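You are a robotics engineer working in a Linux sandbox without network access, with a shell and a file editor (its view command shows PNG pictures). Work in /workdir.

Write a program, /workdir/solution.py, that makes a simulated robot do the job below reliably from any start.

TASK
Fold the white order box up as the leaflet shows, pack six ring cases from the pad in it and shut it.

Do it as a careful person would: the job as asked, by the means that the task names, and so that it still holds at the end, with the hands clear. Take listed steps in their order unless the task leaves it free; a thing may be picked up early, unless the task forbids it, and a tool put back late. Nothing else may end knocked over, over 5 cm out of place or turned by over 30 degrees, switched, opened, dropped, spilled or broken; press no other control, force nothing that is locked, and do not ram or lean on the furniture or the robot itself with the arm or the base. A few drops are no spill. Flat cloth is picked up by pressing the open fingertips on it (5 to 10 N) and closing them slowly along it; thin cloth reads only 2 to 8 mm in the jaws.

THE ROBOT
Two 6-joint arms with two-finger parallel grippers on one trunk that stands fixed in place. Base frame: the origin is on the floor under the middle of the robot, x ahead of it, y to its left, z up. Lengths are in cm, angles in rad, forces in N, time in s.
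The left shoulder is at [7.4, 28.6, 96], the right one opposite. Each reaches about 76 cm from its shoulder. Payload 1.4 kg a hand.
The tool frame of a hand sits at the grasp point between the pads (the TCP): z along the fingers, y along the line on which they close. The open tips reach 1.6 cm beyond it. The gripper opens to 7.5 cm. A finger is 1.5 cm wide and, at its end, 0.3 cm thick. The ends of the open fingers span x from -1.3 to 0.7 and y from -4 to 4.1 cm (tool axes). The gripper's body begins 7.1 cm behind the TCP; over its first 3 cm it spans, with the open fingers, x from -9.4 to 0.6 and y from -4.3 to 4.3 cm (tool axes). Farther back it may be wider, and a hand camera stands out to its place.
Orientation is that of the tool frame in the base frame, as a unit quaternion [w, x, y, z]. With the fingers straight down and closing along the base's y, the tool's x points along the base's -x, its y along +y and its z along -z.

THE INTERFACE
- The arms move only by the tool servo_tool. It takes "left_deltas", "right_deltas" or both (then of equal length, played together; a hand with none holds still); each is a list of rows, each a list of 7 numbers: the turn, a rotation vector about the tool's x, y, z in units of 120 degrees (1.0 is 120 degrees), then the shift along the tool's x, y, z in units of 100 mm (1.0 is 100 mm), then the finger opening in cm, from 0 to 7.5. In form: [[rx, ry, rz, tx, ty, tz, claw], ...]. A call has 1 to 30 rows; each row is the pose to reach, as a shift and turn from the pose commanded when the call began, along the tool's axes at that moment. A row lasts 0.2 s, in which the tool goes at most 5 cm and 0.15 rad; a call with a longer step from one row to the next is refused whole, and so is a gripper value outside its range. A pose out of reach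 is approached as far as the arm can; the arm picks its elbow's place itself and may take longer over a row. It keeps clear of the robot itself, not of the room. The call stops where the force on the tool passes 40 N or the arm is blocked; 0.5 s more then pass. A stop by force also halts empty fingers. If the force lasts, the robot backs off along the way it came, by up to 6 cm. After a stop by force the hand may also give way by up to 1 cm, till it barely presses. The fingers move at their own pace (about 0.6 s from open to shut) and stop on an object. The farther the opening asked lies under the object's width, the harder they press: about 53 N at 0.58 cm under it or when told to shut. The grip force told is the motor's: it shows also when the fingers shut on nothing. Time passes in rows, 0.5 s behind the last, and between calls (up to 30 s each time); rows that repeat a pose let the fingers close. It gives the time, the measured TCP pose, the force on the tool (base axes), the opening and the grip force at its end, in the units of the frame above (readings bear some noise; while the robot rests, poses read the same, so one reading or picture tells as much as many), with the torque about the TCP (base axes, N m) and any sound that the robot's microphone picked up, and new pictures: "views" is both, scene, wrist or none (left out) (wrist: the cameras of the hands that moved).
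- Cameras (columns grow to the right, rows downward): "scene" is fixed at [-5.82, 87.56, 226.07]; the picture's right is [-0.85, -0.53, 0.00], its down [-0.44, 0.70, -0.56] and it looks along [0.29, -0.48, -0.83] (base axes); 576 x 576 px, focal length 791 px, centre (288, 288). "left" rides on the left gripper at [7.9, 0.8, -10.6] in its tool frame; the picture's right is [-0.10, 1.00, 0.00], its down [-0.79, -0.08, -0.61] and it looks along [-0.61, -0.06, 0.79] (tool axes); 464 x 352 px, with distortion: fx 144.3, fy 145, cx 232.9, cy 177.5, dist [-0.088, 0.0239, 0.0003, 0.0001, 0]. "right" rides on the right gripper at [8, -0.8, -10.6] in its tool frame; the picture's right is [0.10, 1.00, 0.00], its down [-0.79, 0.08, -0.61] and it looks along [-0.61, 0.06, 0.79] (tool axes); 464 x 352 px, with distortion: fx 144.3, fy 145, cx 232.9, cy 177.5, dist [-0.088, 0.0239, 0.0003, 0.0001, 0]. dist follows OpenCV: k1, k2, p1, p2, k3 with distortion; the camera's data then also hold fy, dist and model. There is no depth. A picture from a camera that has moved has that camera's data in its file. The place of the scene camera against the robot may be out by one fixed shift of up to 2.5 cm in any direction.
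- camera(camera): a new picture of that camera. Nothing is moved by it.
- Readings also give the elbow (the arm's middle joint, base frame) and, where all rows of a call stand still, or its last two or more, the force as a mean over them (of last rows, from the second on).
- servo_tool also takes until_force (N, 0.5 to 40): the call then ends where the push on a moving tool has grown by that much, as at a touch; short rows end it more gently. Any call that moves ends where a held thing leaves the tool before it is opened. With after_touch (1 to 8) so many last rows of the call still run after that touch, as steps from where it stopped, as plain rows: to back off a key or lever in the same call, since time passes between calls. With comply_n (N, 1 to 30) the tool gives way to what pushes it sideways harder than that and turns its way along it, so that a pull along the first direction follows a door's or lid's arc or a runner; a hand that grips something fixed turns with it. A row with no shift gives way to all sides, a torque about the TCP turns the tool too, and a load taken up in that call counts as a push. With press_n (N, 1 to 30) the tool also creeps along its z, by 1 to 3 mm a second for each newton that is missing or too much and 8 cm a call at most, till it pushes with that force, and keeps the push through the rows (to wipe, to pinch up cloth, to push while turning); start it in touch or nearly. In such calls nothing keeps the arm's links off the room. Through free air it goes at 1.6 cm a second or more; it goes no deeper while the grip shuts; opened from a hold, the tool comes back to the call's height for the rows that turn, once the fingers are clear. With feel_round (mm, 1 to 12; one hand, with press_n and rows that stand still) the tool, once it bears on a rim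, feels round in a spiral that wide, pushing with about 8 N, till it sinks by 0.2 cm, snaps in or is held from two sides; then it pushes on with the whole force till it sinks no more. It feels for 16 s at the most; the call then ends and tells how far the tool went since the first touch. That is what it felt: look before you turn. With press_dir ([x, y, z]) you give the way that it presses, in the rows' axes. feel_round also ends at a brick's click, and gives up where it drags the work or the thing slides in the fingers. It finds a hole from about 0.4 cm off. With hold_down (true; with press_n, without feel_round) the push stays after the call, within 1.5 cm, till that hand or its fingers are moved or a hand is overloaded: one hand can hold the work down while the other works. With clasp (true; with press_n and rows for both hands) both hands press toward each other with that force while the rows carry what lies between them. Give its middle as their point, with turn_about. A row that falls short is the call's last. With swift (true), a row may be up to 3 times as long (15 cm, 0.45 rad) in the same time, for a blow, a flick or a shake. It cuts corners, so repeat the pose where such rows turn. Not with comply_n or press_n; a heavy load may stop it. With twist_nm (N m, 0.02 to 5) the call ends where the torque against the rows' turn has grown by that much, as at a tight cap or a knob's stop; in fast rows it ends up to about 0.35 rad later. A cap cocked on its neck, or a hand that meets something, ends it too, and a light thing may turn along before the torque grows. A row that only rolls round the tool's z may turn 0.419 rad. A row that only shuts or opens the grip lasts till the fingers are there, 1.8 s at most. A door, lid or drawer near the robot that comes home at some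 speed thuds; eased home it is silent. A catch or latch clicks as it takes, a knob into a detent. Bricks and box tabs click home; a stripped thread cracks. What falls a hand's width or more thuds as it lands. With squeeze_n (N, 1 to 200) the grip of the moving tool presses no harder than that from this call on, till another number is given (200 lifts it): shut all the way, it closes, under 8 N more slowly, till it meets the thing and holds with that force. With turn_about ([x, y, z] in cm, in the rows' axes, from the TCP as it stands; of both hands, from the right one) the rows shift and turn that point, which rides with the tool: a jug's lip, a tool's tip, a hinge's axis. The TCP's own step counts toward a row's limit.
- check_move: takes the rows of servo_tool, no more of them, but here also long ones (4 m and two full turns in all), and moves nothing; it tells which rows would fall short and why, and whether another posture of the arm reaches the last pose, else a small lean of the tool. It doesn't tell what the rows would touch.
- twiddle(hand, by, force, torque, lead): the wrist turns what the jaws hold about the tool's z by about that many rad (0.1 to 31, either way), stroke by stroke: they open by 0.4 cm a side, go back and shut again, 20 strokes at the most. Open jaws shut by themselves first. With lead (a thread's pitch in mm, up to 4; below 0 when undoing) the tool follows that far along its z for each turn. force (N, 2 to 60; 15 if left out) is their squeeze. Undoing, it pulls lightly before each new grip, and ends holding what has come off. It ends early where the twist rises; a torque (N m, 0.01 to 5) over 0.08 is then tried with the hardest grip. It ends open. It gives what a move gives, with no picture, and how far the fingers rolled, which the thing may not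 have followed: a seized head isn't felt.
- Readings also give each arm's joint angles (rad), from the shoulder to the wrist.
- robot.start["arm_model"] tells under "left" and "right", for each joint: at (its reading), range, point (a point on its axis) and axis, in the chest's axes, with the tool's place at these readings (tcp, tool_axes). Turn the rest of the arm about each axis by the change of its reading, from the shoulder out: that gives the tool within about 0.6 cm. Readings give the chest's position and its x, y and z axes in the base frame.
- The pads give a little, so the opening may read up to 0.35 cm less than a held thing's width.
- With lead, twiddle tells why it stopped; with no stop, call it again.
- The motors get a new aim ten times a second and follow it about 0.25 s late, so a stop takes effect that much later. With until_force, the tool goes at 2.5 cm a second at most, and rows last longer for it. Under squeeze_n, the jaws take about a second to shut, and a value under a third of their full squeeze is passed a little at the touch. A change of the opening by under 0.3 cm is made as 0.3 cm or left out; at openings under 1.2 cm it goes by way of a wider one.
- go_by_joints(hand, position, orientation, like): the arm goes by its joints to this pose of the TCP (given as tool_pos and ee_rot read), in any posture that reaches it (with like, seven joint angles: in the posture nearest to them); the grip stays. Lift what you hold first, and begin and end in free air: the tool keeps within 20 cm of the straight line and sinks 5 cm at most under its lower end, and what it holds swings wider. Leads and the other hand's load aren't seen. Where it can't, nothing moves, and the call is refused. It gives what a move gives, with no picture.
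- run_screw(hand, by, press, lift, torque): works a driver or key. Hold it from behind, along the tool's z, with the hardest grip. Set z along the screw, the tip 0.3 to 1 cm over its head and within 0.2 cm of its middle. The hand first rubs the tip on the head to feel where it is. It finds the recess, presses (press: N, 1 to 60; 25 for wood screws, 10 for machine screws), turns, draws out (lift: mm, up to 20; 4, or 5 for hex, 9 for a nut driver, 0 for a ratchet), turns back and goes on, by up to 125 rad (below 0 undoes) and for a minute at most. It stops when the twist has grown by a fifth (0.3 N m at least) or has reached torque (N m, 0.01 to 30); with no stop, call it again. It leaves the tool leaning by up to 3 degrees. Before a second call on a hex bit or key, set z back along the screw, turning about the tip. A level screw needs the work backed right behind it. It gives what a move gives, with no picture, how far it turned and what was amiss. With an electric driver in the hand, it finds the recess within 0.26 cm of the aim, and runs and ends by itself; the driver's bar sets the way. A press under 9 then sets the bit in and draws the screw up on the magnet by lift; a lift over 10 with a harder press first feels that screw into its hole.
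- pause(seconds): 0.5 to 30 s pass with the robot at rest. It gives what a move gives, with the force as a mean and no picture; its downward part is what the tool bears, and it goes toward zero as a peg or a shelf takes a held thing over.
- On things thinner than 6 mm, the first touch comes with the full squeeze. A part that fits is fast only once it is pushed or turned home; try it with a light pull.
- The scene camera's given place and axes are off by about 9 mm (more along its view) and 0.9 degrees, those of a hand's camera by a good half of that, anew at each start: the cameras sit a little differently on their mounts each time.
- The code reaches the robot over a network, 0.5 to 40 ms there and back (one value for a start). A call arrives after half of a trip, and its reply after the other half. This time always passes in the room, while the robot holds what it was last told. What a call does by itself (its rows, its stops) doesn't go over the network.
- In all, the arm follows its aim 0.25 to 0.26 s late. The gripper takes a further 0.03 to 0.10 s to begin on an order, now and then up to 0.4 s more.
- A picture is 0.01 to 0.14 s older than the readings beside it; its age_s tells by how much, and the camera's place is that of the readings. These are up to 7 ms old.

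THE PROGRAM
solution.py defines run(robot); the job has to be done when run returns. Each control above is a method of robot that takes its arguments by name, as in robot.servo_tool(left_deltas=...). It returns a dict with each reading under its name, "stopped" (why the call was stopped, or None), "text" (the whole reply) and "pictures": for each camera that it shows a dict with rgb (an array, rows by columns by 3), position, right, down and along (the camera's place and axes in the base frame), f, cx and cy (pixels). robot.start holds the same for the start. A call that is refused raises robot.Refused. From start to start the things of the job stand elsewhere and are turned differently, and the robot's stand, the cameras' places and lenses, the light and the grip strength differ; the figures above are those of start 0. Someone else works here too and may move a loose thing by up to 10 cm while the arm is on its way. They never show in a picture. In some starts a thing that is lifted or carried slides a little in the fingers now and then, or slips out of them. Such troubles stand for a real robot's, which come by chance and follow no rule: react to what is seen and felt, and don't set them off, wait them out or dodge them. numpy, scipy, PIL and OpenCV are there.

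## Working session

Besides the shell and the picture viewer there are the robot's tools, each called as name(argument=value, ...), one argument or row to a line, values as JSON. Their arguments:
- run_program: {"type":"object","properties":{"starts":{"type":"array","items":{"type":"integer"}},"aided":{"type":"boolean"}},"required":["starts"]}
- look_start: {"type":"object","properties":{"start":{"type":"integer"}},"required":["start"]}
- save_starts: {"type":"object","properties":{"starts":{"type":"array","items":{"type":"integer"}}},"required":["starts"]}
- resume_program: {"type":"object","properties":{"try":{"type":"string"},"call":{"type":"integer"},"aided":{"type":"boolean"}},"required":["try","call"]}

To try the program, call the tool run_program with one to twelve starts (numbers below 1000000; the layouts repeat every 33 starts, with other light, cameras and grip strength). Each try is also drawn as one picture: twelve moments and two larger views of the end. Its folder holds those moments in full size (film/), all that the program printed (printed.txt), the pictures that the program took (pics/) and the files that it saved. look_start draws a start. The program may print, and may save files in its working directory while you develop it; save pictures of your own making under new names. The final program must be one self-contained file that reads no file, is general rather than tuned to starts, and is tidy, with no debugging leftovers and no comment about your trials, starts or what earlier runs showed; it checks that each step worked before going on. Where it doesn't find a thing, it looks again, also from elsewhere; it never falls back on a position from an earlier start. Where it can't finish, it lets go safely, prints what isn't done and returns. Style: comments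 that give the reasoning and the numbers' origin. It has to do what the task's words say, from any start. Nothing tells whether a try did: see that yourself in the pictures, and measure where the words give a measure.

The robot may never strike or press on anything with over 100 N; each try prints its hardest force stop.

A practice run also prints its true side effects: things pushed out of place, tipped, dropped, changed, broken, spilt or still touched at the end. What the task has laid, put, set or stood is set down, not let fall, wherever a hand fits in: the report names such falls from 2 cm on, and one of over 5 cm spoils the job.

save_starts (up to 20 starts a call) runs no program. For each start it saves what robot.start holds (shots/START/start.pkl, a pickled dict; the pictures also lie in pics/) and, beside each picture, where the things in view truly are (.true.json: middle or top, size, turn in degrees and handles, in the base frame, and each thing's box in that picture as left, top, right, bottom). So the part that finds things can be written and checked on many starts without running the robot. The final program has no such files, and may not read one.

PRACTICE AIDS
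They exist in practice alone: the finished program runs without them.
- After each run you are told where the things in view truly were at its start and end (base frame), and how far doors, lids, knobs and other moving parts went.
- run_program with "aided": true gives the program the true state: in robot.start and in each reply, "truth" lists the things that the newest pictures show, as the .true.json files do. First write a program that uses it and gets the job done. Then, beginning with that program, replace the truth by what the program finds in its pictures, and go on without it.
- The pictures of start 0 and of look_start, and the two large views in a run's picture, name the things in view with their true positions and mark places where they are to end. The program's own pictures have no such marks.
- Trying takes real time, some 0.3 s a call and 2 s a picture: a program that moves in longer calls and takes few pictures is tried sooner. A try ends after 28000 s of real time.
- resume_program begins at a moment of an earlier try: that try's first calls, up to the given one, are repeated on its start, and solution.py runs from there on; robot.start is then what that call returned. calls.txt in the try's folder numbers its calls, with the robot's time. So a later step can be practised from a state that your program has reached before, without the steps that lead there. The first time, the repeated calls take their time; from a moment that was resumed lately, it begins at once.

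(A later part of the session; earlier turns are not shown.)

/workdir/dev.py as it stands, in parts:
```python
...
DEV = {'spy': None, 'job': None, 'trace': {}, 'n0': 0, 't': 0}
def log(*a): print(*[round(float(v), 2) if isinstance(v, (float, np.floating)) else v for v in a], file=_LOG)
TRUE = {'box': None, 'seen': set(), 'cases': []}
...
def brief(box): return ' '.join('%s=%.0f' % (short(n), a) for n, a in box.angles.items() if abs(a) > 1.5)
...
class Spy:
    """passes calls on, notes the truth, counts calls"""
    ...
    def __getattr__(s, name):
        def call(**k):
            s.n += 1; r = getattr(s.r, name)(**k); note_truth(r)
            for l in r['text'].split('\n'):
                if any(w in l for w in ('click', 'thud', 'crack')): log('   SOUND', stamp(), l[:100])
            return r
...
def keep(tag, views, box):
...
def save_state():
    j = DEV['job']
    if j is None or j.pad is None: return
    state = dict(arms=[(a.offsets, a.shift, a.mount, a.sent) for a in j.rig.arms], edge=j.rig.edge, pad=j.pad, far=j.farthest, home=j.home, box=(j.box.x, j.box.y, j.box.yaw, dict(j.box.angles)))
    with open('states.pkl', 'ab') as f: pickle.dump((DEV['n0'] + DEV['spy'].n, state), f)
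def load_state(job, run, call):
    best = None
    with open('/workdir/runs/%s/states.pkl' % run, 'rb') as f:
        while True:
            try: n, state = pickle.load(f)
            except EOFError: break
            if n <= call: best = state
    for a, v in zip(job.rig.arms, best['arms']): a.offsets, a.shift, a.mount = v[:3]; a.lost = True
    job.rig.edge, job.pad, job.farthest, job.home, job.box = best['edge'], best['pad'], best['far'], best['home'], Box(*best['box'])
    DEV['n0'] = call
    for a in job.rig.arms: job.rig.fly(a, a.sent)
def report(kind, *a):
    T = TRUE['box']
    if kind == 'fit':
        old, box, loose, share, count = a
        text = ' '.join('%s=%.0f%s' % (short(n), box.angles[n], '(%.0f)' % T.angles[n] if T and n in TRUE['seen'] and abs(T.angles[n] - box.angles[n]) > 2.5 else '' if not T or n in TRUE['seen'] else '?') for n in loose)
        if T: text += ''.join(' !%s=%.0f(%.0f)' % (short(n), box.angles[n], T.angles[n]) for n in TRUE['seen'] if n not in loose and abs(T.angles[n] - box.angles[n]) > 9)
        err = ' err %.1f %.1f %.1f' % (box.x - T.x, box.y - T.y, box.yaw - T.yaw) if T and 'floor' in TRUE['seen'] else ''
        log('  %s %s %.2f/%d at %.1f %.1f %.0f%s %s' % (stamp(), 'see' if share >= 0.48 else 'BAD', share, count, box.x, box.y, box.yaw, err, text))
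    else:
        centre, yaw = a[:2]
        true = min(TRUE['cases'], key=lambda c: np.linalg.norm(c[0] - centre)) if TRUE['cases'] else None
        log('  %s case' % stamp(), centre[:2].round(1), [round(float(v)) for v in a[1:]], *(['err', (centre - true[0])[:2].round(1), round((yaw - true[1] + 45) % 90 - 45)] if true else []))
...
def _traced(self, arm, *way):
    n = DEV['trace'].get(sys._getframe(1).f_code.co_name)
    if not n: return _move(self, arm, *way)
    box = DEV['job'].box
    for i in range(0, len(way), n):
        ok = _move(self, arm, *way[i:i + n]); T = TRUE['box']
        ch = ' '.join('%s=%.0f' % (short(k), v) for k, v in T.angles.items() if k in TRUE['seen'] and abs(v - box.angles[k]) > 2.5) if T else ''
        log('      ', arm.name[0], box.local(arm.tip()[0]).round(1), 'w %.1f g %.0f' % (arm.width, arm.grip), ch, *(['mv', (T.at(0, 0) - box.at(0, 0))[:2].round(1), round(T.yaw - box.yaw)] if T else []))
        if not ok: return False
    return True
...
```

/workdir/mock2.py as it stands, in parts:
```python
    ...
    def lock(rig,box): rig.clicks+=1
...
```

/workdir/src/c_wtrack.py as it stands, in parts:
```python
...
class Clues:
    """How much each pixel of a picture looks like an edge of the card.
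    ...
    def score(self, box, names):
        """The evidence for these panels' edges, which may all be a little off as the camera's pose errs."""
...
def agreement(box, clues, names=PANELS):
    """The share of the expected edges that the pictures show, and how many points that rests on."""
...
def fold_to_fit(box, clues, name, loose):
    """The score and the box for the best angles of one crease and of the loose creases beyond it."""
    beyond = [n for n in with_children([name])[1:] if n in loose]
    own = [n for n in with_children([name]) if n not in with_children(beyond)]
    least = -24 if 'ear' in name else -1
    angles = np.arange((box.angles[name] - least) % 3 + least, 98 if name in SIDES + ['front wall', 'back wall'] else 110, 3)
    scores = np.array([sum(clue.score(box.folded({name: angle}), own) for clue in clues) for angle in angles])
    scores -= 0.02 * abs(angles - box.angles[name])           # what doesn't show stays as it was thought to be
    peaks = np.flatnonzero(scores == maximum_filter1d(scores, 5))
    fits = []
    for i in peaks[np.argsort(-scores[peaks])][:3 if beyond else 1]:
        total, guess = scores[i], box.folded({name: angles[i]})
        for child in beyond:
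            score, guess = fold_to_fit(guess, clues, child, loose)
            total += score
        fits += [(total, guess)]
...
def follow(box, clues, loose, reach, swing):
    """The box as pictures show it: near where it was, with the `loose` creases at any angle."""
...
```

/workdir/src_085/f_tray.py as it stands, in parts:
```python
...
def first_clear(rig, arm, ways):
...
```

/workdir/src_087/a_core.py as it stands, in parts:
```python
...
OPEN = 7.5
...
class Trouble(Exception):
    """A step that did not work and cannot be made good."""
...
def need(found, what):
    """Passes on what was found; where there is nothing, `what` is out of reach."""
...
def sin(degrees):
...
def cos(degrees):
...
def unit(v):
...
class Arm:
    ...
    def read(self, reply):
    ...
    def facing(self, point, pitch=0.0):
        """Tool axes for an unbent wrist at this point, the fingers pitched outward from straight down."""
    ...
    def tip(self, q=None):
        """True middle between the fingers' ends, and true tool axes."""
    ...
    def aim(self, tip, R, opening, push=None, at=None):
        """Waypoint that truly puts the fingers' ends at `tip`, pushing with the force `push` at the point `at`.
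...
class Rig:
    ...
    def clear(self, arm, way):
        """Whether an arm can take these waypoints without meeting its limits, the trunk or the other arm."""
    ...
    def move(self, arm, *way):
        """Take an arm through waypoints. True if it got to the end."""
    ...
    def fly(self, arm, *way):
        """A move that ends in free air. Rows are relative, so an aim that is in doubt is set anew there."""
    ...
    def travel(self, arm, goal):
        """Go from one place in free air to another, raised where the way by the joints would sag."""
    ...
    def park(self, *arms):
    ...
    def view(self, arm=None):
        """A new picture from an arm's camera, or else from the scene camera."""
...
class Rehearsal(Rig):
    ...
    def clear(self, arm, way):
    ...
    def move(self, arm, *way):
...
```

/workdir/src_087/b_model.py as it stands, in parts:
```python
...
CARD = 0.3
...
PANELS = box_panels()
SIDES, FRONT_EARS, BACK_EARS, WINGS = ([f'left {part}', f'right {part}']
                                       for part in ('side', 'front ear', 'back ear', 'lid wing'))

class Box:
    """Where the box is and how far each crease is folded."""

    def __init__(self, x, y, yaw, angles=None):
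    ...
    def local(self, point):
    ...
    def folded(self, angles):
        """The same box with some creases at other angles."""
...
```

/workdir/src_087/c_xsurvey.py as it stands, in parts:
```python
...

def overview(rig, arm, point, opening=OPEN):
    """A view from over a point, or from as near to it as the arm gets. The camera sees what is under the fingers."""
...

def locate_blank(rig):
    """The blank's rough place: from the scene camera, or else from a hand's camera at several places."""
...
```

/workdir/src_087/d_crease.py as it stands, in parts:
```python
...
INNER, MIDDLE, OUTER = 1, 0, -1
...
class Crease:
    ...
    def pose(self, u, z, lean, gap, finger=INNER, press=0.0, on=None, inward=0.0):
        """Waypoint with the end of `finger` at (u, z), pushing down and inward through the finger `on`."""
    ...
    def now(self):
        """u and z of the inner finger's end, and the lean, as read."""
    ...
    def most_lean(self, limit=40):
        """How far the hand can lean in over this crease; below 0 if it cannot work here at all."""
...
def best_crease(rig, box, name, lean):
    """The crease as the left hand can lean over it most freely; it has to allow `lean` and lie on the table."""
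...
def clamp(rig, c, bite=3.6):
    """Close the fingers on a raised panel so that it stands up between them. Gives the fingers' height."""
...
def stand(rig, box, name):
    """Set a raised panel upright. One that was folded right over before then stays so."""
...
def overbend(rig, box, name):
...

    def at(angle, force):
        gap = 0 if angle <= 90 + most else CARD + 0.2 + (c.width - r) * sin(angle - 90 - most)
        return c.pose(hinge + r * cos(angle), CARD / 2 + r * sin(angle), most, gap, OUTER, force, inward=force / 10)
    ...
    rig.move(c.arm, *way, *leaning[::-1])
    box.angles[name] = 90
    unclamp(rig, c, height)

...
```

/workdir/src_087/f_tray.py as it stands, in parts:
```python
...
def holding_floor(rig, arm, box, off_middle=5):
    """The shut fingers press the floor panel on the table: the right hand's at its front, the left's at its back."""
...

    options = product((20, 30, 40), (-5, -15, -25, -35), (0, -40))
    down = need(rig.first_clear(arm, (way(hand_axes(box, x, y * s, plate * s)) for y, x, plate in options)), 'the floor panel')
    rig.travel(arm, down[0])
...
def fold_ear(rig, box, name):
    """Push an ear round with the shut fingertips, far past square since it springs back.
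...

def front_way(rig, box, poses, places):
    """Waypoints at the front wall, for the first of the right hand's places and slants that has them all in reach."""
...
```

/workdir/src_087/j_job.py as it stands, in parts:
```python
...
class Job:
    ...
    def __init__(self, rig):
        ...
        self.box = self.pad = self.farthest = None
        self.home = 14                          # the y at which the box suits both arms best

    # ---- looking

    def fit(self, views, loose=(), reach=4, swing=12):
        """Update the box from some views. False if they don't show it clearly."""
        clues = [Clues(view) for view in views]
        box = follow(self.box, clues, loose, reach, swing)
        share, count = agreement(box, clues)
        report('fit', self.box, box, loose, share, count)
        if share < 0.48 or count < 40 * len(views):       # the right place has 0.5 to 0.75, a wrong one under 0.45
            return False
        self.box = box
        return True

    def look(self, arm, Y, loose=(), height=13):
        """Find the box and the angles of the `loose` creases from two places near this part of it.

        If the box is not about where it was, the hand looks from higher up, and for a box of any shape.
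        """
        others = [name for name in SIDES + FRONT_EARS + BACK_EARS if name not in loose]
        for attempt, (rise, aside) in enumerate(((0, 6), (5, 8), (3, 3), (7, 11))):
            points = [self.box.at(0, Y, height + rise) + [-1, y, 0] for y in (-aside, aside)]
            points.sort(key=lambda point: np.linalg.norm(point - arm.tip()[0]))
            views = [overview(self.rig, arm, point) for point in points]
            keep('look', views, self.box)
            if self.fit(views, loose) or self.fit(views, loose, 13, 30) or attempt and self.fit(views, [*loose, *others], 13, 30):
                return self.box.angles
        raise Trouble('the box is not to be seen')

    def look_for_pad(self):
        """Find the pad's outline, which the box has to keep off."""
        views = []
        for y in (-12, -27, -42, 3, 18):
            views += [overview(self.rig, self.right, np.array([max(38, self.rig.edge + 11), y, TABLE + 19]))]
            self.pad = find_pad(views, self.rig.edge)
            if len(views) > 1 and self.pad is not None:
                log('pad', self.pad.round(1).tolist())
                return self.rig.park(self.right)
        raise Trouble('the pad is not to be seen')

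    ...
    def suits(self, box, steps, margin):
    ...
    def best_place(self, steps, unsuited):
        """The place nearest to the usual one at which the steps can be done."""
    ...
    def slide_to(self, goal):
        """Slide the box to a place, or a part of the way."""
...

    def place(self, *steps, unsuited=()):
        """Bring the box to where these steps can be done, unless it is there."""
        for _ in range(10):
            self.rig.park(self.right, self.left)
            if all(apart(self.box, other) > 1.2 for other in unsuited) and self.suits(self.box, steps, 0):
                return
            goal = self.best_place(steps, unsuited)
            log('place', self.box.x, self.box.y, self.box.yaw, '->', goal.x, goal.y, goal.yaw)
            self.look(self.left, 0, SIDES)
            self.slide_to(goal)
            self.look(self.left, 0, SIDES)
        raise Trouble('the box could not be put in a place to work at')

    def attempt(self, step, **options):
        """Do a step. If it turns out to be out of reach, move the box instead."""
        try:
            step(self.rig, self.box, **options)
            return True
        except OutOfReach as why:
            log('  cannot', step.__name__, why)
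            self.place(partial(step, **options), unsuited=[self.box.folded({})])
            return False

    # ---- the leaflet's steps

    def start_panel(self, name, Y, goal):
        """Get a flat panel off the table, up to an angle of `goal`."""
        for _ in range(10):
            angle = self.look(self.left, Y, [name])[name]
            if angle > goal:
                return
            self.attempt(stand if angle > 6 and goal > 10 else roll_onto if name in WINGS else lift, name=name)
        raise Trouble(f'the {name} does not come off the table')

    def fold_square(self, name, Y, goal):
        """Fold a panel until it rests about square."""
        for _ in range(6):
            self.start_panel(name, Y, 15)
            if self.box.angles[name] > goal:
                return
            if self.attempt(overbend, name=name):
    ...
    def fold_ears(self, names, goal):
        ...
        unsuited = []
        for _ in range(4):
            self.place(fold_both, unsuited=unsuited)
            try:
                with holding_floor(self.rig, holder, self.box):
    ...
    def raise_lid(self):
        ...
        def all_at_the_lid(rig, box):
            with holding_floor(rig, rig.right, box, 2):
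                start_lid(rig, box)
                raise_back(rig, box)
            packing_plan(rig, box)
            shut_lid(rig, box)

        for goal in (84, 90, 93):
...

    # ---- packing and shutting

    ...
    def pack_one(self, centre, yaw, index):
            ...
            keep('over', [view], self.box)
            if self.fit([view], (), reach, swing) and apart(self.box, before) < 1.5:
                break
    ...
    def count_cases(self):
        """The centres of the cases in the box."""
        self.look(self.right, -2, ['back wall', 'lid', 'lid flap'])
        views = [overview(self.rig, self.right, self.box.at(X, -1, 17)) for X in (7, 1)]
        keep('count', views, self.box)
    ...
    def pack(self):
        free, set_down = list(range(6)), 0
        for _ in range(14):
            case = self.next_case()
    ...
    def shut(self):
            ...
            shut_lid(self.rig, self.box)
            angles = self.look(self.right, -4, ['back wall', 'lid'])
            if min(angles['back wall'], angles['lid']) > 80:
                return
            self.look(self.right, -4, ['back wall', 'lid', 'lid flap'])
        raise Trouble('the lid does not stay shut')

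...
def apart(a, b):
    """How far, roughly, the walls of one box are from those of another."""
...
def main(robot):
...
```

```bash
cd /workdir; cat src/g_lid.py src/h_pack.py; sed -n '60,110p' src/c_xsurvey.py; cat mock2.py
```

```text
# ----------------------------------------------------------------------------------------------- lid

def roll_onto(rig, box, name):
    """Start a flat wing: take the lid by its flap and roll the whole box over onto the wing, which stays on the table."""
    arm, s = rig.left, np.sign(LEVEL_CREASES[name][0][0])
    pivot = box.at(s * WING_X, 22)
    need(box.at(s * (WING_X + 3), 22)[0] > rig.edge, f'the {name}')

    def rolled(c, angle):
        tip, R = arm.tip(c.pose(0, c.width - 2.8, 0, 0))
        roll = turn(s * np.radians(angle) * box.axes[:, 1])
        return arm.aim(pivot + roll @ (tip - pivot), roll @ R, 0, -min(6, angle / 2) * UP, box.at(s * 12, 25))

    def most(c):
        if min(map(arm.slack, (c.hover(), c.pose(0, 1, 0, 0)))) < 0.05:
            return -1
        return next((a - 5 for a in range(5, 56, 5) if arm.slack(rolled(c, a)) < 0.05), 55)

    slants = (0, 10, -10, 20, -20, 30, -30, 37, -37)
    c = max((Crease(arm, box, 'lid flap', flip, -s * 3, slant) for slant in slants for flip in (1, -1)), key=most)
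    way = [rolled(c, angle) for angle in np.linspace(0, most(c), 10)]
    need(most(c) >= 35 and rig.clear(arm, way), f'the {name}')
    height = clamp(rig, c, 2.8)
    rig.move(arm, *way, *way[-1:] * 6, *way[::-1])
    unclamp(rig, c, height)


def start_lid(rig, box):
    """Take the lid by its flap and lift its end off the table.

    On the way down the hand keeps some of its lean, which bends the flap in, but not so far that it would rest
    square: its spring against the front wall is what keeps the box shut.
    """
    c = best_crease(rig, box, 'lid flap', 44)
    height, most = clamp(rig, c, 2), c.most_lean(58)

    def at(angle, lean, gap=0.0, out=0.0):
        R, t = box.folded({'back wall': 0.7 * angle, 'lid': 0.3 * angle}).panel_poses()['lid']
        hinge = R @ [0, FLAP_Y, CARD / 2] + t - c.origin
        r = height + out
        return c.pose(hinge @ c.out - r * sin(lean), hinge[2] + r * cos(lean), lean, gap, OUTER, -angle / 60)

    way = [w for w in (at(angle, angle) for angle in np.linspace(0, most, 10)) if c.arm.slack(w) > 0.02]
    rig.move(c.arm, *way, *way[-1:] * 6, *[at(angle, lean) for angle, lean in ((40, 44), (30, 42), (22, 40), (18, 38), (18, 38))])
    rig.fly(c.arm, at(18, 25, 0.5), at(18, 10, 1.5), at(18, 0, 2.5, 1), at(18, 0, 4, 2), at(18, 0, 4, 4),
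            c.pose(1, 14, 0, 4), c.pose(5, 14, 0, 0))
    box.angles |= {'back wall': 5, 'lid': 5, 'lid flap': 65}


def on_lid(arm, box, back, lid, d, lean=45, push=0.0, off=0.0):
    """Waypoint with the shut fingers on the lid's outside, d from its crease, for these angles of the creases."""
    R = hand_axes(box, -22, lean, 0)
    tip, _, normal = touch_from_behind(box.folded({'back wall': back, 'lid': lid}), 'lid', (0, LID_Y + d), R)
    return arm.aim(tip - off * normal, R, 0, push * normal, tip)


def behind_lid(arm, box, Y, z, lean):
    return arm.aim(box.at(0, Y, z), hand_axes(box, -22, lean, 0), 0)


def standing_lid(arm, box):
    """Waypoints that come down behind the lid, get under its end and swing it upright."""
    back, lid = box.angles['back wall'], box.angles['lid']
    _, Y, z = box.local(arm.tip(on_lid(arm, box, back, lid, 13, off=0.7))[0])
    z, Y_free = max(z, 0.7), max(Y + 6, 22)
    way = [behind_lid(arm, box, Y_free, max(z + 6, 12), 20), behind_lid(arm, box, Y + 4.5, z + 0.5, 45), behind_lid(arm, box, Y, z, 45)]
    steps = [(b, l, 13, 0.8) for b, l in np.linspace([back, lid], [max(back, 58), max(lid, 20)], 8)[1:]]
    steps += [(max(back, b), max(lid, 22), d, push) for b, d, push in ((66, 11.5, 1), (75, 10, 1.2), (84, 8, 1.5))]
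    return way + [on_lid(arm, box, b, l, d, push=push) for b, l, d, push in steps]


def raise_back(rig, box):
    """Crease the back wall by pushing it against the ears. The hand then waits behind the lid, which stays half open."""
    arm = rig.left
    way = standing_lid(arm, box) + [on_lid(arm, box, 90, 25, d, push=push) for d, push in ((6, 2), (4, 2.5), *[(3, 3.5)] * 8)]
    away = [behind_lid(arm, box, *place) for place in ((10, 7, 45), (15, 7, 45), (20, 7, 45), (26, 10, 35), (29, 16, 20))]
    need(rig.clear(arm, way + away), 'the lid')
    rig.travel(arm, way[0])
    rig.move(arm, *way[1:])
    rig.fly(arm, *away)
    box.angles |= {'back wall': 40, 'lid': 12}


def shut_lid(rig, box):
    """Push the lid over at its middle, which keeps the back wall up, and tuck the flap in with the other hand.

    That hand first steadies the box by the front wall's top.
    """
    left, right = rig.arms
    flap = box.angles['lid flap']

    def lowered(*steps):
        return [on_lid(left, box, 90, lid, d, np.interp(lid, [30, 84], [42, 20]), push) for lid, d, push in steps]

    def tucking(R):
        def on_flap(lid, angle, r, off=0.0):
            shape = box.folded({'back wall': 90, 'lid': lid, 'lid flap': angle})
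            tip, _, normal = touch_from_behind(shape, 'lid flap', (-2, FLAP_Y + r), R)
            return right.aim(tip - off * normal, R, 0, (angle - flap) / 20 * normal)

        spot, push = box.at(-2, FRONT_Y + 0.2, 5.2), 0.15 * box.axes[:, 1] - UP
        return [[right.aim(spot + z * UP, R, 0) for z in (8, 3, 1.5, 0.8, 0.3)] + [right.aim(spot, R, 0, f * push) for f in (0, 4, 8, 12, 15)],
                [right.aim(spot, R, 0, f * push) for f in (8, 2)] +
                [right.aim(box.at(-2, Y, z), R, 0) for Y, z in ((-9, 5.6), (-12, 7), (-12, 10.5))] +
                [on_flap(66, flap, 3, 1.2)] + [on_flap(66, angle, 3) for angle in np.linspace(flap, 118, 6)],
                [on_flap(71, 116, 3)], [on_flap(76, 116, 2.3)], [right.aim(box.at(-2, Y, z), R, 0) for Y, z in ((-9, 6.5), (-13, 10))]]

    options = (tucking(hand_axes(box, x, y, plate)) for y in (-40, -50) for x in (0, -10, -20, -30) for plate in (0, -30))
    steady, tuck, lower, lowest, away = need(next((ways for ways in options if rig.clear(right, sum(ways, []))), None), 'the lid flap')
    over = standing_lid(left, box)
    over += lowered(*[step for step in ((30, 8.5, 1.8), (40, 9, 1.9), (48, 9, 2), (56, 9, 2), (62, 9, 2), (65, 9, 2))
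                      if step[0] > min(60, box.angles['lid'])])
    home = lowered((90, 9, 5), (90, 9, 8), (90, 9, 10))
    need(rig.clear(left, over + home), 'the lid')
    rig.travel(right, steady[0])
    rig.move(right, *steady[1:])
    rig.travel(left, over[0])
    for arm, way in ((left, over[1:]), (right, tuck), (left, lowered((70, 9, 2.5))), (right, lower), (left, lowered((75, 9, 3))),
                     (right, lowest), (left, lowered((81, 9, 4))), (right, away), (left, lowered((86, 9, 4)))):
        rig.move(arm, *way)
    # The finger is 5.7 cm up if the flap has gone in and 7.6 cm if it stands on the wall, where it would be crushed.
    if box.local(left.tip()[0])[2] < 6.9:
        rig.move(left, *home)
        box.angles |= {'back wall': 90, 'lid': 90, 'lid flap': 90}
    rig.park(right, left)


# ------------------------------------------------------------------------------------------- packing
# Two rows of three, farthest from the arm first. The fingers close across the rows, or across the columns where the
# arm reaches better that way, and there are 2 cm for them. Slanted by 20 degrees or more they clear the walls.

PLANS = [(0, [(X, Y) for Y in (3.3, -2.9) for X in (5.5, 0, -5.5)], (20, 25, 30, 35)),
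         (90, [(X, Y) for Y in (3.4, -2.2) for X in (5.9, 0, -5.9)], (20, 25, 30, 35, 40))]


def case_grip(arm, centre, yaw, slant, opening, rise=0.0, press=0.0):
    """Waypoint with the fingers on two faces of a case, slanting back toward the robot."""
    R = yawed(yaw) @ turn([0, -np.radians(slant), 0]) @ DOWN
    return arm.aim(centre + 0.3 * R[:, 2] + rise * UP, R, opening, -press * UP)


def in_reach(arm, centre, yaw, slant):
    return min(arm.slack(case_grip(arm, centre, yaw, slant, 5, rise)) for rise in (0, 7)) > 0.04


def packing_plan(rig, box):
    """For each place in the box: its centre, the hand's yaw there and the slants that reach it."""
    for heading, places, slants in PLANS:
        centres, yaw = [box.at(*place, CARD + CASE_HEIGHT / 2) for place in places], box.yaw + heading
        plan = [(centre, yaw, [slant for slant in slants if in_reach(rig.right, centre, yaw, slant)]) for centre in centres]
        if all(slants for *_, slants in plan):
            return plan
    raise OutOfReach('the inside of the box is out of reach')


def choose_grip(arm, centre, yaw, slants):
    """The hand's yaw and slant at a case, and its slant in the box. Where these differ the case is set down on an edge."""
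    yaws = sorted(((yaw + 45) % 90 - 45 + quarter for quarter in (-90, 0, 90)), key=lambda a: abs(a - 15))[:2]
    options = [(a + twist, slant, there) for a in yaws for twist in (0, -12, 12) for slant in range(20, 55, 5) for there in slants
               if abs(slant - there) <= 15 and in_reach(arm, centre, a + twist, slant)]
    return min(need(options, 'a ring case'),
               key=lambda o: 3 * abs(o[1] - o[2]) + o[1] + 2 * abs((o[0] - yaw + 45) % 90 - 45) + abs(o[0] - 15) / 20)


def pick_case(rig, centre, yaw, slant):
    """Grip a case and lift it just clear of the walls. True if it is in the fingers then."""
    arm = rig.right
    grip = partial(case_grip, arm, centre, yaw, slant)
    rig.travel(arm, grip(6.4, 5))
    if rig.move(arm, *[grip(6.4, rise) for rise in (3, 1.8, 0.7, 0, 0)], *[grip(CASE - 0.4)] * 4) and holds_case(arm):
        rig.move(arm, *[grip(CASE - 0.4, rise) for rise in (1, 3, 5.5)])
        if holds_case(arm):
            return True
    rig.fly(arm, np.r_[arm.sent[:6], 6.4], grip(6.4, 7))
    return False


def holds_case(arm):
    return arm.grip > 4 and abs(arm.width - CASE) < 0.5


def set_case(rig, centre, yaw, slant):
    """Lower the held case onto the box's floor and let go."""
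    grip = partial(case_grip, rig.right, centre, yaw, slant)
    rig.move(rig.right, *[grip(CASE - 0.4, rise) for rise in (4, 2, 0.8, 0.3)], *[grip(CASE - 0.4, 0, 2)] * 2)
    rig.fly(rig.right, *[grip(CASE + 0.7, rise) for rise in (0, 0, 1, 3, 5, 7)])
    spots = sorted((p for p in spots if p[0] > rig.edge + 4), key=lambda p: abs(np.linalg.norm(p - arm.root) - 42))
    down = rig.first_clear(arm, (way(spot, pitch) for pitch in (0, 15, 30) for spot in spots[:4]))
    if not down:
        return []
    rig.travel(arm, down[0])
    touches = [(arm, arm.q)] if rig.move(arm, *down[1:]) else []
    rig.fly(arm, *down[3::-1])
    return touches


def survey(rig):
    """Find the flat blank and the table's edge, and calibrate both arms on the blank, whose shape is known.

    The hands stand some degrees off their readings, and the card is to be pinched to a millimetre.
    """
    for _ in range(3):
        rig.park(*rig.arms)
        box, sightings, touches, views = locate_blank(rig), [], [], []
        for arm in rig.arms:
            rig.park(*rig.arms)
            views += [rig.view(arm)]
            for w in survey_poses(arm, box, 8):
                if rig.clear(arm, [w]):
                    rig.travel(arm, w)
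                    views += [rig.view(arm)]
            for _ in range(2):                  # pictures that show little of the blank fit once the arm is known
                for view in views:
                    if view not in dict(sightings):
                        found = fit_flat(view, find_blank(view, box)[0]) or fit_flat(view, box)
                        sightings += [(view, found)] if found else []
                misfits, _ = calibrate(rig, box, sightings, touches)
                sightings = [sighting for sighting, misfit in zip(sightings, misfits) if misfit < 8]
                for view in views:
                    view.settle()
            rig.edge = table_edge(views)
            touches += touch_blank(rig, arm, box)
        misfits, strain = calibrate(rig, box, sightings, touches)
        counts = [sum(view.arm is arm for view, _ in sightings) for arm in rig.arms]
        log('survey', counts, len(touches), misfits.round(), strain, 'edge', rig.edge)
        keep('survey', views, box)
        # Pictures that don't agree, or errors larger than arms have, mean that the blank was moved in between.
        if min(counts) >= 5 and strain < 4.5:
            return box
    raise Trouble('the arms could not be calibrated on the flat box')
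"""logic test: python3 mock2.py STARTS ; ideal mechanics, no vision"""
import sys, time, numpy as np
from mock import S, Robot, tools
from t53 import EDGE
import io
def patch(i,R):
    T=tools.truth(i); b=next(t for t in T if t['name']=='white order box')
    cases=[(np.array(t['centre']),t['yaw']) for t in T if t['name']=='ring case']; inside=[]
    (cx,cy),(w,h),a=S.cv2.minAreaRect(np.array([c[0][:2] for c in cases],np.float32))
    pad=S.cv2.boxPoints(((cx,cy),(25,15.6) if w>h else (15.6,25),a))
    def survey(rig): rig.edge=EDGE[i]-1.5; return S.Box(*b['centre'][:2],(b['yaw']+90)%360-90)
    S.survey=survey; S.find_pad=lambda *a: pad; S.keep=lambda *a: None; S.report=lambda *a: None; S.save_state=lambda: None
    S.Job.fit=lambda self,*a: True; S.Rig.view=lambda *a: None
    S.Job.cases_in=lambda self,view: (inside,list(cases))
    S.holds_case=lambda arm: True
    def after(name,f):
        orig=ORIG.setdefault(name,getattr(S,name))
        def g(rig,*a,**k):
            r=orig(rig,*a,**k)
            if not isinstance(rig,S.Rehearsal): f(rig,*a,**k)
            return r
        g.__name__=name; setattr(S,name,g)
    after('lift',lambda rig,box,name: box.angles.update({name:max(box.angles[name],0.6*(S.best_crease(rig,box,name,22).most_lean(50)-10))}))
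    after('roll_onto',lambda rig,box,name: box.angles.update({name:22}))
    after('fold_ear',lambda rig,box,name: box.angles.update({S.PANELS[name][0]:62} if not box.angles['wall top'] else {}))
    def lock(rig,box): rig.clicks+=1
    after('lock_front',lock)
    after('pick_case',lambda rig,c,*a: cases.remove(next(k for k in cases if k[0] is c)) if False else cases.pop([k[0] is c for k in cases].index(True)))
    after('set_case',lambda rig,c,*a: inside.append((c,0)))
    def shut(rig,box): box.angles.update({'back wall':90,'lid':90})
    after('shut_lid',shut)
ORIG={}
for i in map(int,sys.argv[1:]):
    R=Robot(i); patch(i,R); S._LOG=io.StringIO(); t=time.time(); S.run(R)
    text=S._LOG.getvalue(); open('/workdir/tmp/mock/%d.txt'%i,'w').write(text)
    places=[l.split('->')[1].strip() for l in text.split('\n') if l.startswith('place')]
    print(i,'e',EDGE[i],'cpu %.0f t %.0f checks %d'%(time.time()-t,R.r['t'],R.checks),'cannot',text.count('cannot'),'|'.join(' '.join('%.0f'%float(v) for v in p.split()) for p in places),flush=True)
```

```bash
cd /workdir; python - <<'E'
s=open('src/d_crease.py').read()
old=s[s.index("    def at(angle, force):\n        gap = 0 if"):s.index("    box.angles[name] = 90\n    unclamp")]
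new='''    def at(angle, force, gap):
        return c.pose(hinge + r * cos(angle), CARD / 2 + r * sin(angle), most, gap, OUTER, force, inward=force / 10)

    # Done in a hurry, the fingertip shoves the box away. The crease goes on yielding for some seconds.
    ajar = CARD + 0.2 + (c.width - r) * sin(72 - most)
    way = [at(90 + most, 7, 0), at(90 + most, 9, 0), at(90 + most, 10, ajar), at(125 + most / 2, 11, ajar), at(165, 13, ajar)]
    way = [w for w in way if c.arm.slack(w) > -0.02] or [c.arm.sent]
    rig.move(c.arm, *np.repeat(way, 3, 0), *way[-1:] * 15)
    log('    pressed', name, most, c.now(), c.arm.width, c.arm.force, brief(TRUE['box']), box.local(TRUE['box'].at(0, 0))[:2])
    rig.move(c.arm, *np.repeat(way[-2:0:-1], 2, 0), *leaning[::-1])
'''
s=s.replace(old,new)
open('src/d_crease.py','w').write(s)

s=open('src/f_tray.py').read()
s=s.replace("""    options = product((20, 30, 40), (-5, -15, -25, -35), (0, -40))
""","""    rig.park(rig.left if arm is rig.right else rig.right)
    options = product((20, 30, 40), (-5, -15, -25, -35), (0, -40))
""")
s=s.replace('''def front_way(''','''def fold_ears(rig, box, names):
    with holding_floor(rig, rig.right if names[0] in BACK_EARS else rig.left, box):
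        for name in names:
            fold_ear(rig, box, name)


def front_way(''')
open('src/f_tray.py','w').write(s)

s=open('src/g_lid.py').read()
s=s.replace('''    c = best_crease(rig, box, 'lid flap', 44)
    height, most = clamp(rig, c, 2), c.most_lean(58)

    def at(''','''    c = best_crease(rig, box, 'lid flap', 44)
    height, most = c.width - 2, c.most_lean(58)

    def at(''')
old=s[s.index("    rig.move(c.arm, *way, *way[-1:] * 6, *[at(angle, lean)"):s.index("    box.angles |= {'back wall': 5")]
new='''    with holding_floor(rig, rig.right, box, 2):
        clamp(rig, c, 2)
        rig.move(c.arm, *way, *way[-1:] * 6, *[at(angle, lean) for angle, lean in ((40, 44), (30, 42), (22, 40), (18, 38), (18, 38))])
        rig.fly(c.arm, at(18, 25, 0.5), at(18, 10, 1.5), at(18, 0, 2.5, 1), at(18, 0, 4, 2), at(18, 0, 4, 4),
                c.pose(1, 14, 0, 4), c.pose(5, 14, 0, 0))
'''
s=s.replace(old,new)
old=s[s.index("    need(rig.clear(arm, way + away), 'the lid')"):s.index("    box.angles |= {'back wall': 40")]
new='''    with holding_floor(rig, rig.right, box, 2):
        need(rig.clear(arm, way + away), 'the lid')
        rig.travel(arm, way[0])
        rig.move(arm, *way[1:])
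        rig.fly(arm, *away)
'''
s=s.replace(old,new)
open('src/g_lid.py','w').write(s)

s=open('src/c_xsurvey.py').read()
old=s[s.index("def overview"):s.index("def locate_blank")]
new='''def overview(rig, arm, point, pitch=0):
    """A view from over a point, or from as near to it as the arm gets. The camera sees what is under the fingers."""
    back = unit((arm.tip(arm.PARK)[0] - point) * [1, 1, 0])
    options = sorted(product(range(0, 30, 3), range(0, 50, 8)), key=lambda option: 3 * option[0] + option[1])
    ways = ([arm.aim(point + pull * back, arm.facing(point + pull * back, pitch + more), OPEN)] for pull, more in options)
    rig.travel(arm, *need(rig.first_clear(arm, ways), 'a place to look from'))
    return rig.view(arm)


'''
s=s.replace(old,new)
open('src/c_xsurvey.py','w').write(s)

s=open('src/c_wtrack.py').read()
s=s.replace("scores -= 0.02 * abs(angles - box.angles[name])           # what doesn't show stays as it was thought to be",
"scores -= np.interp(abs(angles - box.angles[name]), [0, 20, 120], [0, 2, 4])      # what doesn't show stays as it was")
open('src/c_wtrack.py','w').write(s)

s=open('src/j_job.py').read()
old=s[s.index("        self.home = 14"):s.index("    def look_for_pad")]
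new='''        self.home = 14                          # the y at which the box suits both arms best
        self.loose = SIDES + ['inner wall']     # the creases that are being worked on
        self.seen = None                        # the part of the box last looked at, unless it was touched since
        self.unsuited = {}                      # for each step, the places where it was out of reach after all

    # ---- looking

    def fit(self, views, reach=4, swing=12):
        """Update the box from some views. False if they don't show it clearly."""
        clues = [Clues(view) for view in views]
        boxes = [follow(self.box, clues, self.loose, reach, swing)]
        if 'front wall' in self.loose:
            boxes = [follow(self.box.folded(LOCKED), clues, BACK_EARS, reach, swing), *boxes]
        box = max(boxes, key=lambda box: sum(clue.score(box, PANELS) for clue in clues))
        share, count = agreement(box, clues)
        report('fit', self.box, box, self.loose, share, count)
        if share < 0.48 or count < 40 * len(views):       # the right place has 0.5 to 0.75, a wrong one under 0.45
            return False
        self.box = box
        return True

    def look(self, Y, arm=None, height=15):
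        """Find the box and the angles of its loose creases from two places over this part of it.

        If the box is not about where it was, the hand looks again from elsewhere and from higher up.
        """
        if self.seen is not None and abs(Y - self.seen) < 8:
            return self.box.angles
        if not arm:
            arm = self.left
            self.rig.park(self.right)
        for rise, aside in ((0, 5), (4, -8), (2, -3), (6, 11)):
            stands = [(self.box.at(0, Y, height + rise) + [x, y, 0], pitch) for x, y, pitch in ((4, aside, 0), (0, -aside, 12))]
            stands.sort(key=lambda stand: np.linalg.norm(stand[0] - arm.tip()[0]))
            views = [overview(self.rig, arm, *stand) for stand in stands]
            keep('look', views, self.box)
            if self.fit(views) or self.fit(views, 13, 30):
                self.seen = Y
                return self.box.angles
        raise Trouble('the box is not to be seen')

'''
s=s.replace(old,new)
old=s[s.index("    def place(self"):s.index("    # ---- packing and shutting")]
new='''    def place(self, *steps, unsuited=()):
        """Bring the box to where these steps can be done, unless it is there."""
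        for _ in range(10):
            self.rig.park(self.right, self.left)
            if all(apart(self.box, other) > 1.2 for other in unsuited) and self.suits(self.box, steps, 0):
                return
            goal = self.best_place(steps, unsuited)
            log('place', self.box.x, self.box.y, self.box.yaw, '->', goal.x, goal.y, goal.yaw)
            self.look(0)
            self.slide_to(goal)
            self.seen = None
            self.look(0)
        raise Trouble('the box could not be put in a place to work at')

    def attempt(self, step, **options):
        """Do a step. If it turns out to be out of reach, move the box instead."""
        self.seen = None
        try:
            step(self.rig, self.box, **options)
            return True
        except OutOfReach as why:
            log('  cannot', step.__name__, why)
            unsuited = self.unsuited.setdefault((step, str(options)), [])
            unsuited += [self.box.folded({})]
            self.place(partial(step, **options), unsuited=unsuited)
            return False

    # ---- the leaflet's steps

    def start_panel(self, name, Y, goal):
        """Get a flat panel off the table, up to an angle of `goal`."""
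        for _ in range(10):
            angle = self.look(Y)[name]
            if angle > goal:
                return
            self.attempt(stand if angle > 9 else roll_onto if name in WINGS else lift, name=name)
        raise Trouble(f'the {name} does not come off the table')

    def fold_square(self, name, Y, goal):
        """Fold a panel until it rests about square."""
        for _ in range(8):
            self.start_panel(name, Y, 15)
            if self.box.angles[name] > goal:
                return
            goal -= 1.5 * self.attempt(overbend, name=name)       # further tries gain less and less
        raise Trouble(f'the {name} does not stay up')

    def set_ears(self, names, goal):
        for slack in (0, 0, 0, 2, 4, 6, 8, 10):
            angles = self.look(8 if names == BACK_EARS else -8)
            open_ones = [name for name in names if angles[name] < goal - slack]
            if not open_ones:
                return
            self.attempt(fold_ears, names=open_ones)
        raise Trouble('the ears do not stay folded in')

    def close_front(self):
        """Roll the front strip over the ears. The sides have to stand square, or the ears' tops wedge in the fold."""
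        self.loose = SIDES + FRONT_EARS + BACK_EARS + ['front wall', 'inner wall']
        upright = dict.fromkeys(SIDES, 84)
        for _ in range(16):
            angles = self.look(-6)
            leaning = [name for name in SIDES if angles[name] < upright[name]]
            if angles['wall top']:
                return
            if min(angles[name] for name in FRONT_EARS) < 65:
                self.set_ears(FRONT_EARS, 74)
            elif leaning:                       # folding an ear pulls its side wall outward
                for name in leaning:
                    upright[name] -= 3 * self.attempt(stand, name=name)
            elif angles['front wall'] + angles['inner wall'] < 9:
                self.attempt(lift, name='inner wall')
            else:
                self.attempt(raise_front if angles['front wall'] < 32 else lock_front)
        raise Trouble('the front wall does not lock')

    def raise_lid(self):
        def all_at_the_lid(rig, box):
            for step in (start_lid, raise_back, packing_plan, shut_lid):
                step(rig, box)

        for goal in (84, 90, 93):
            self.loose = BACK_EARS + ['back wall', 'lid', 'lid flap']
            self.set_ears(BACK_EARS, goal)      # the back wall would jam on them
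            self.place(all_at_the_lid)
            for _ in range(4):
                angles = self.look(24)
                if angles['back wall'] + angles['lid'] < 5:
                    self.attempt(start_lid)
                elif self.attempt(raise_back):
                    break
            if self.look(-2, self.right)['back wall'] > 25:
                return
        raise Trouble('the back wall does not stay up')

    def fold(self):
        self.place(*[partial(overbend, name=name) for name in SIDES], partial(lift, name='inner wall'))
        for name in sorted(SIDES, key=lambda name: -self.box.angles[name]):
            self.loose += [ear for ear in FRONT_EARS + BACK_EARS if PANELS[ear][0] == name]
            self.fold_square(name, 0, 86)
        self.start_panel('inner wall', -7, 10)
        self.set_ears(BACK_EARS, 86)
        self.set_ears(FRONT_EARS, 76)
        self.close_front()
        log('FRONT DONE')
        self.loose = BACK_EARS + WINGS + ['lid flap']
        self.start_panel('lid flap', 24, 38)
        for name in WINGS:
            self.start_panel(name, 22, 9)
        for name in WINGS:
            self.fold_square(name, 22, 83)
        log('WINGS DONE')
        self.home = 4
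        self.raise_lid()

'''
s=s.replace(old,new)
s=s.replace("if self.fit([view], (), reach, swing)","if self.fit([view], reach, swing)")
s=s.replace("""        self.look(self.right, -2, ['back wall', 'lid', 'lid flap'])
        views""","""        self.seen = None
        self.look(-2, self.right)
        views""")
s=s.replace("""            angles = self.look(self.right, -4, ['back wall', 'lid'])
            if min(angles['back wall'], angles['lid']) > 80:
                return
            self.look(self.right, -4, ['back wall', 'lid', 'lid flap'])
""","""            self.seen = None
            angles = self.look(-4, self.right)
            if min(angles['back wall'], angles['lid']) > 80:
                return
""")
s=s.replace("""        free, set_down = list(range(6)), 0
""","""        free, set_down, self.loose = list(range(6)), 0, []
""")
s=s.replace("""        for _ in range(4):
            self.rig.park(self.right)
            shut_lid""","""        self.loose = ['back wall', 'lid', 'lid flap']
        for _ in range(4):
            self.rig.park(self.right)
            shut_lid""")
open('src/j_job.py','w').write(s)

s=open('src/b_model.py').read()
s=s.replace("""

class Box:""","""
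LOCKED = dict.fromkeys(SIDES + FRONT_EARS + ['front wall', 'wall top', 'inner wall'], 90)


class Box:""")
open('src/b_model.py','w').write(s)

s=open('dev.py').read()
s=s.replace("far=j.farthest,","far=j.farthest, loose=list(j.loose),").replace("    DEV['n0'] = call\n","    DEV['n0'] = call; job.loose = best.get('loose', job.loose)\n")
s=s.replace("'w %.1f g %.0f' % (arm.width, arm.grip)","'w %.1f g %.0f f %.0f' % (arm.width, arm.grip, np.linalg.norm(arm.force))")
open('dev.py','w').write(s)
s=open('mock2.py').read()
s=s.replace("def lock(rig,box): rig.clicks+=1","def lock(rig,box): box.angles.update(S.LOCKED)").replace("S.survey=survey;","S.TRUE['box']=S.Box(0,0,0); S.survey=survey;")
open('mock2.py','w').write(s)
E
cat exp40.py; ./mk.sh exp40.py; python mock2.py 0 6 11 17 19 2>&1 | tail; grep -v "see\|resync" tmp/mock/11.txt | cut -c1-60 | awk '{printf "%s; ", $0}' | cut -c1-1800
```

```text
def run(robot):
    main(Spy(robot))
0 e 35 cpu 11 t 752 checks 147 cannot 5 43 14 32|43 14 32|43 14 0|43 14 -16|43 14 0|43 14 -16|43 14 0|43 4 0
6 e 20 cpu 9 t 639 checks 101 cannot 1 41 26 0|41 26 0|41 14 -8
11 e 30 cpu 10 t 665 checks 120 cannot 2 41 14 -8|41 14 -8|41 13 0|41 14 -8
17 e 30 cpu 12 t 736 checks 129 cannot 2 41 14 -8|41 14 -8|41 14 -8|41 14 -8|41 14 -8|41 14 8|41 14 -8
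19 e 20 cpu 9 t 651 checks 112 cannot 2 41 21 0|41 14 -8
pad [[32.0, -33.0], [46.79999923706055, -37.79999923706055],; DONE finding the things;     pressed left side 42 (np.float64(-9.802329371860873), np;     pressed right side 54 (np.float64(-16.712164695793124), ; place 46.7 11.7 11.0 -> 41.0 14 -8; #12/12s carry; #12/12s lift left side;     pressed left side 42 (np.float64(-9.501479188608158), np;     pressed right side 54 (np.float64(-16.712164695793124), ; place 46.7 11.7 11.0 -> 41.0 14 -8; #22/28s carry;     pressed left side 44 (np.float64(-9.445479856404555), np;     pressed right side 54 (np.float64(-16.712164695793124), ; #33/48s overbend left side;     pressed left side 44 (np.float64(-9.445479856404642), np; #43/75s lift right side; #51/92s overbend right side;     pressed right side 54 (np.float64(-16.20635905096721), n; #62/121s lift inner wall; #79/144s fold_ear left back ear; #83/156s fold_ear right back ear; #101/183s fold_ear left front ear;   cannot fold_ears the left front ear is out of reach; place 41.0 14.0 -8.0 -> 41.0 12.93 0; #120/191s carry; #141/216s fold_ear left front ear; #145/228s fold_ear right front ear; #156/248s stand left side; #159/257s stand right side; #166/269s raise_front; #180/293s lock_front; #187/307s press_tabs; FRONT DONE; #203/328s lift lid flap; #211/339s stand lid flap; #218/350s roll_onto left lid wing;   cannot roll_onto the left lid wing is out of reach; place 41.0 12.93 0.0 -> 41.0 14 -8; #225/356s carry; #241/375s roll_onto left lid wing; #250/391s roll_onto right lid wing; #259/408s overbend left lid wing;     pressed left lid wing 42 (np.float64(-8.60857651726613),; #269/436s overbend right lid wing;     pressed right lid wing 54 (np.float64(-15.64029769389245; WINGS DONE; #295/472s start_lid; #310/503s raise_back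; DONE folding; #327/531s pick_case; #331/538s set_case;
```

```bash
cd /workdir; sed -i "s/    log('    pressed', name, most, c.now(), c.arm.width, c.arm.force, brief(TRUE\['box'\]), box.local(TRUE\['box'\].at(0, 0))\[:2\])/    report('pressed', rig, c, most)/" src/d_crease.py
python - <<'E'
s=open('dev.py').read()
s=s.replace("""    else:
        centre, yaw = a[:2]""","""    elif kind == 'pressed':
        rig, c, most = a
        if T and not isinstance(rig, Rehearsal): log('    pressed', most, np.round(c.now(), 1), 'w %.1f f %.0f' % (c.arm.width, np.linalg.norm(c.arm.force)), 'true %.0f' % T.angles[c.name], 'mv', c.box.local(T.at(0, 0))[:2].round(1))
    else:
        centre, yaw = a[:2]""")
s=s.replace("            s.n += 1; r =","            if DEV['t'] > DEV.get('limit', 1e9): DEV['limit'] = 1e9; raise Trouble('dev time limit')\n            s.n += 1; r =")
open('dev.py','w').write(s)
E
cat > exp40.py <<'E'


def run(robot):
    DEV['limit'] = 1000
    main(Spy(robot))
E
./mk.sh exp40.py; python mock2.py 3
```

```text
3 e 30 cpu 9 t 655 checks 120 cannot 2 41 14 -8|41 14 -8|41 14 8|41 14 -8
```

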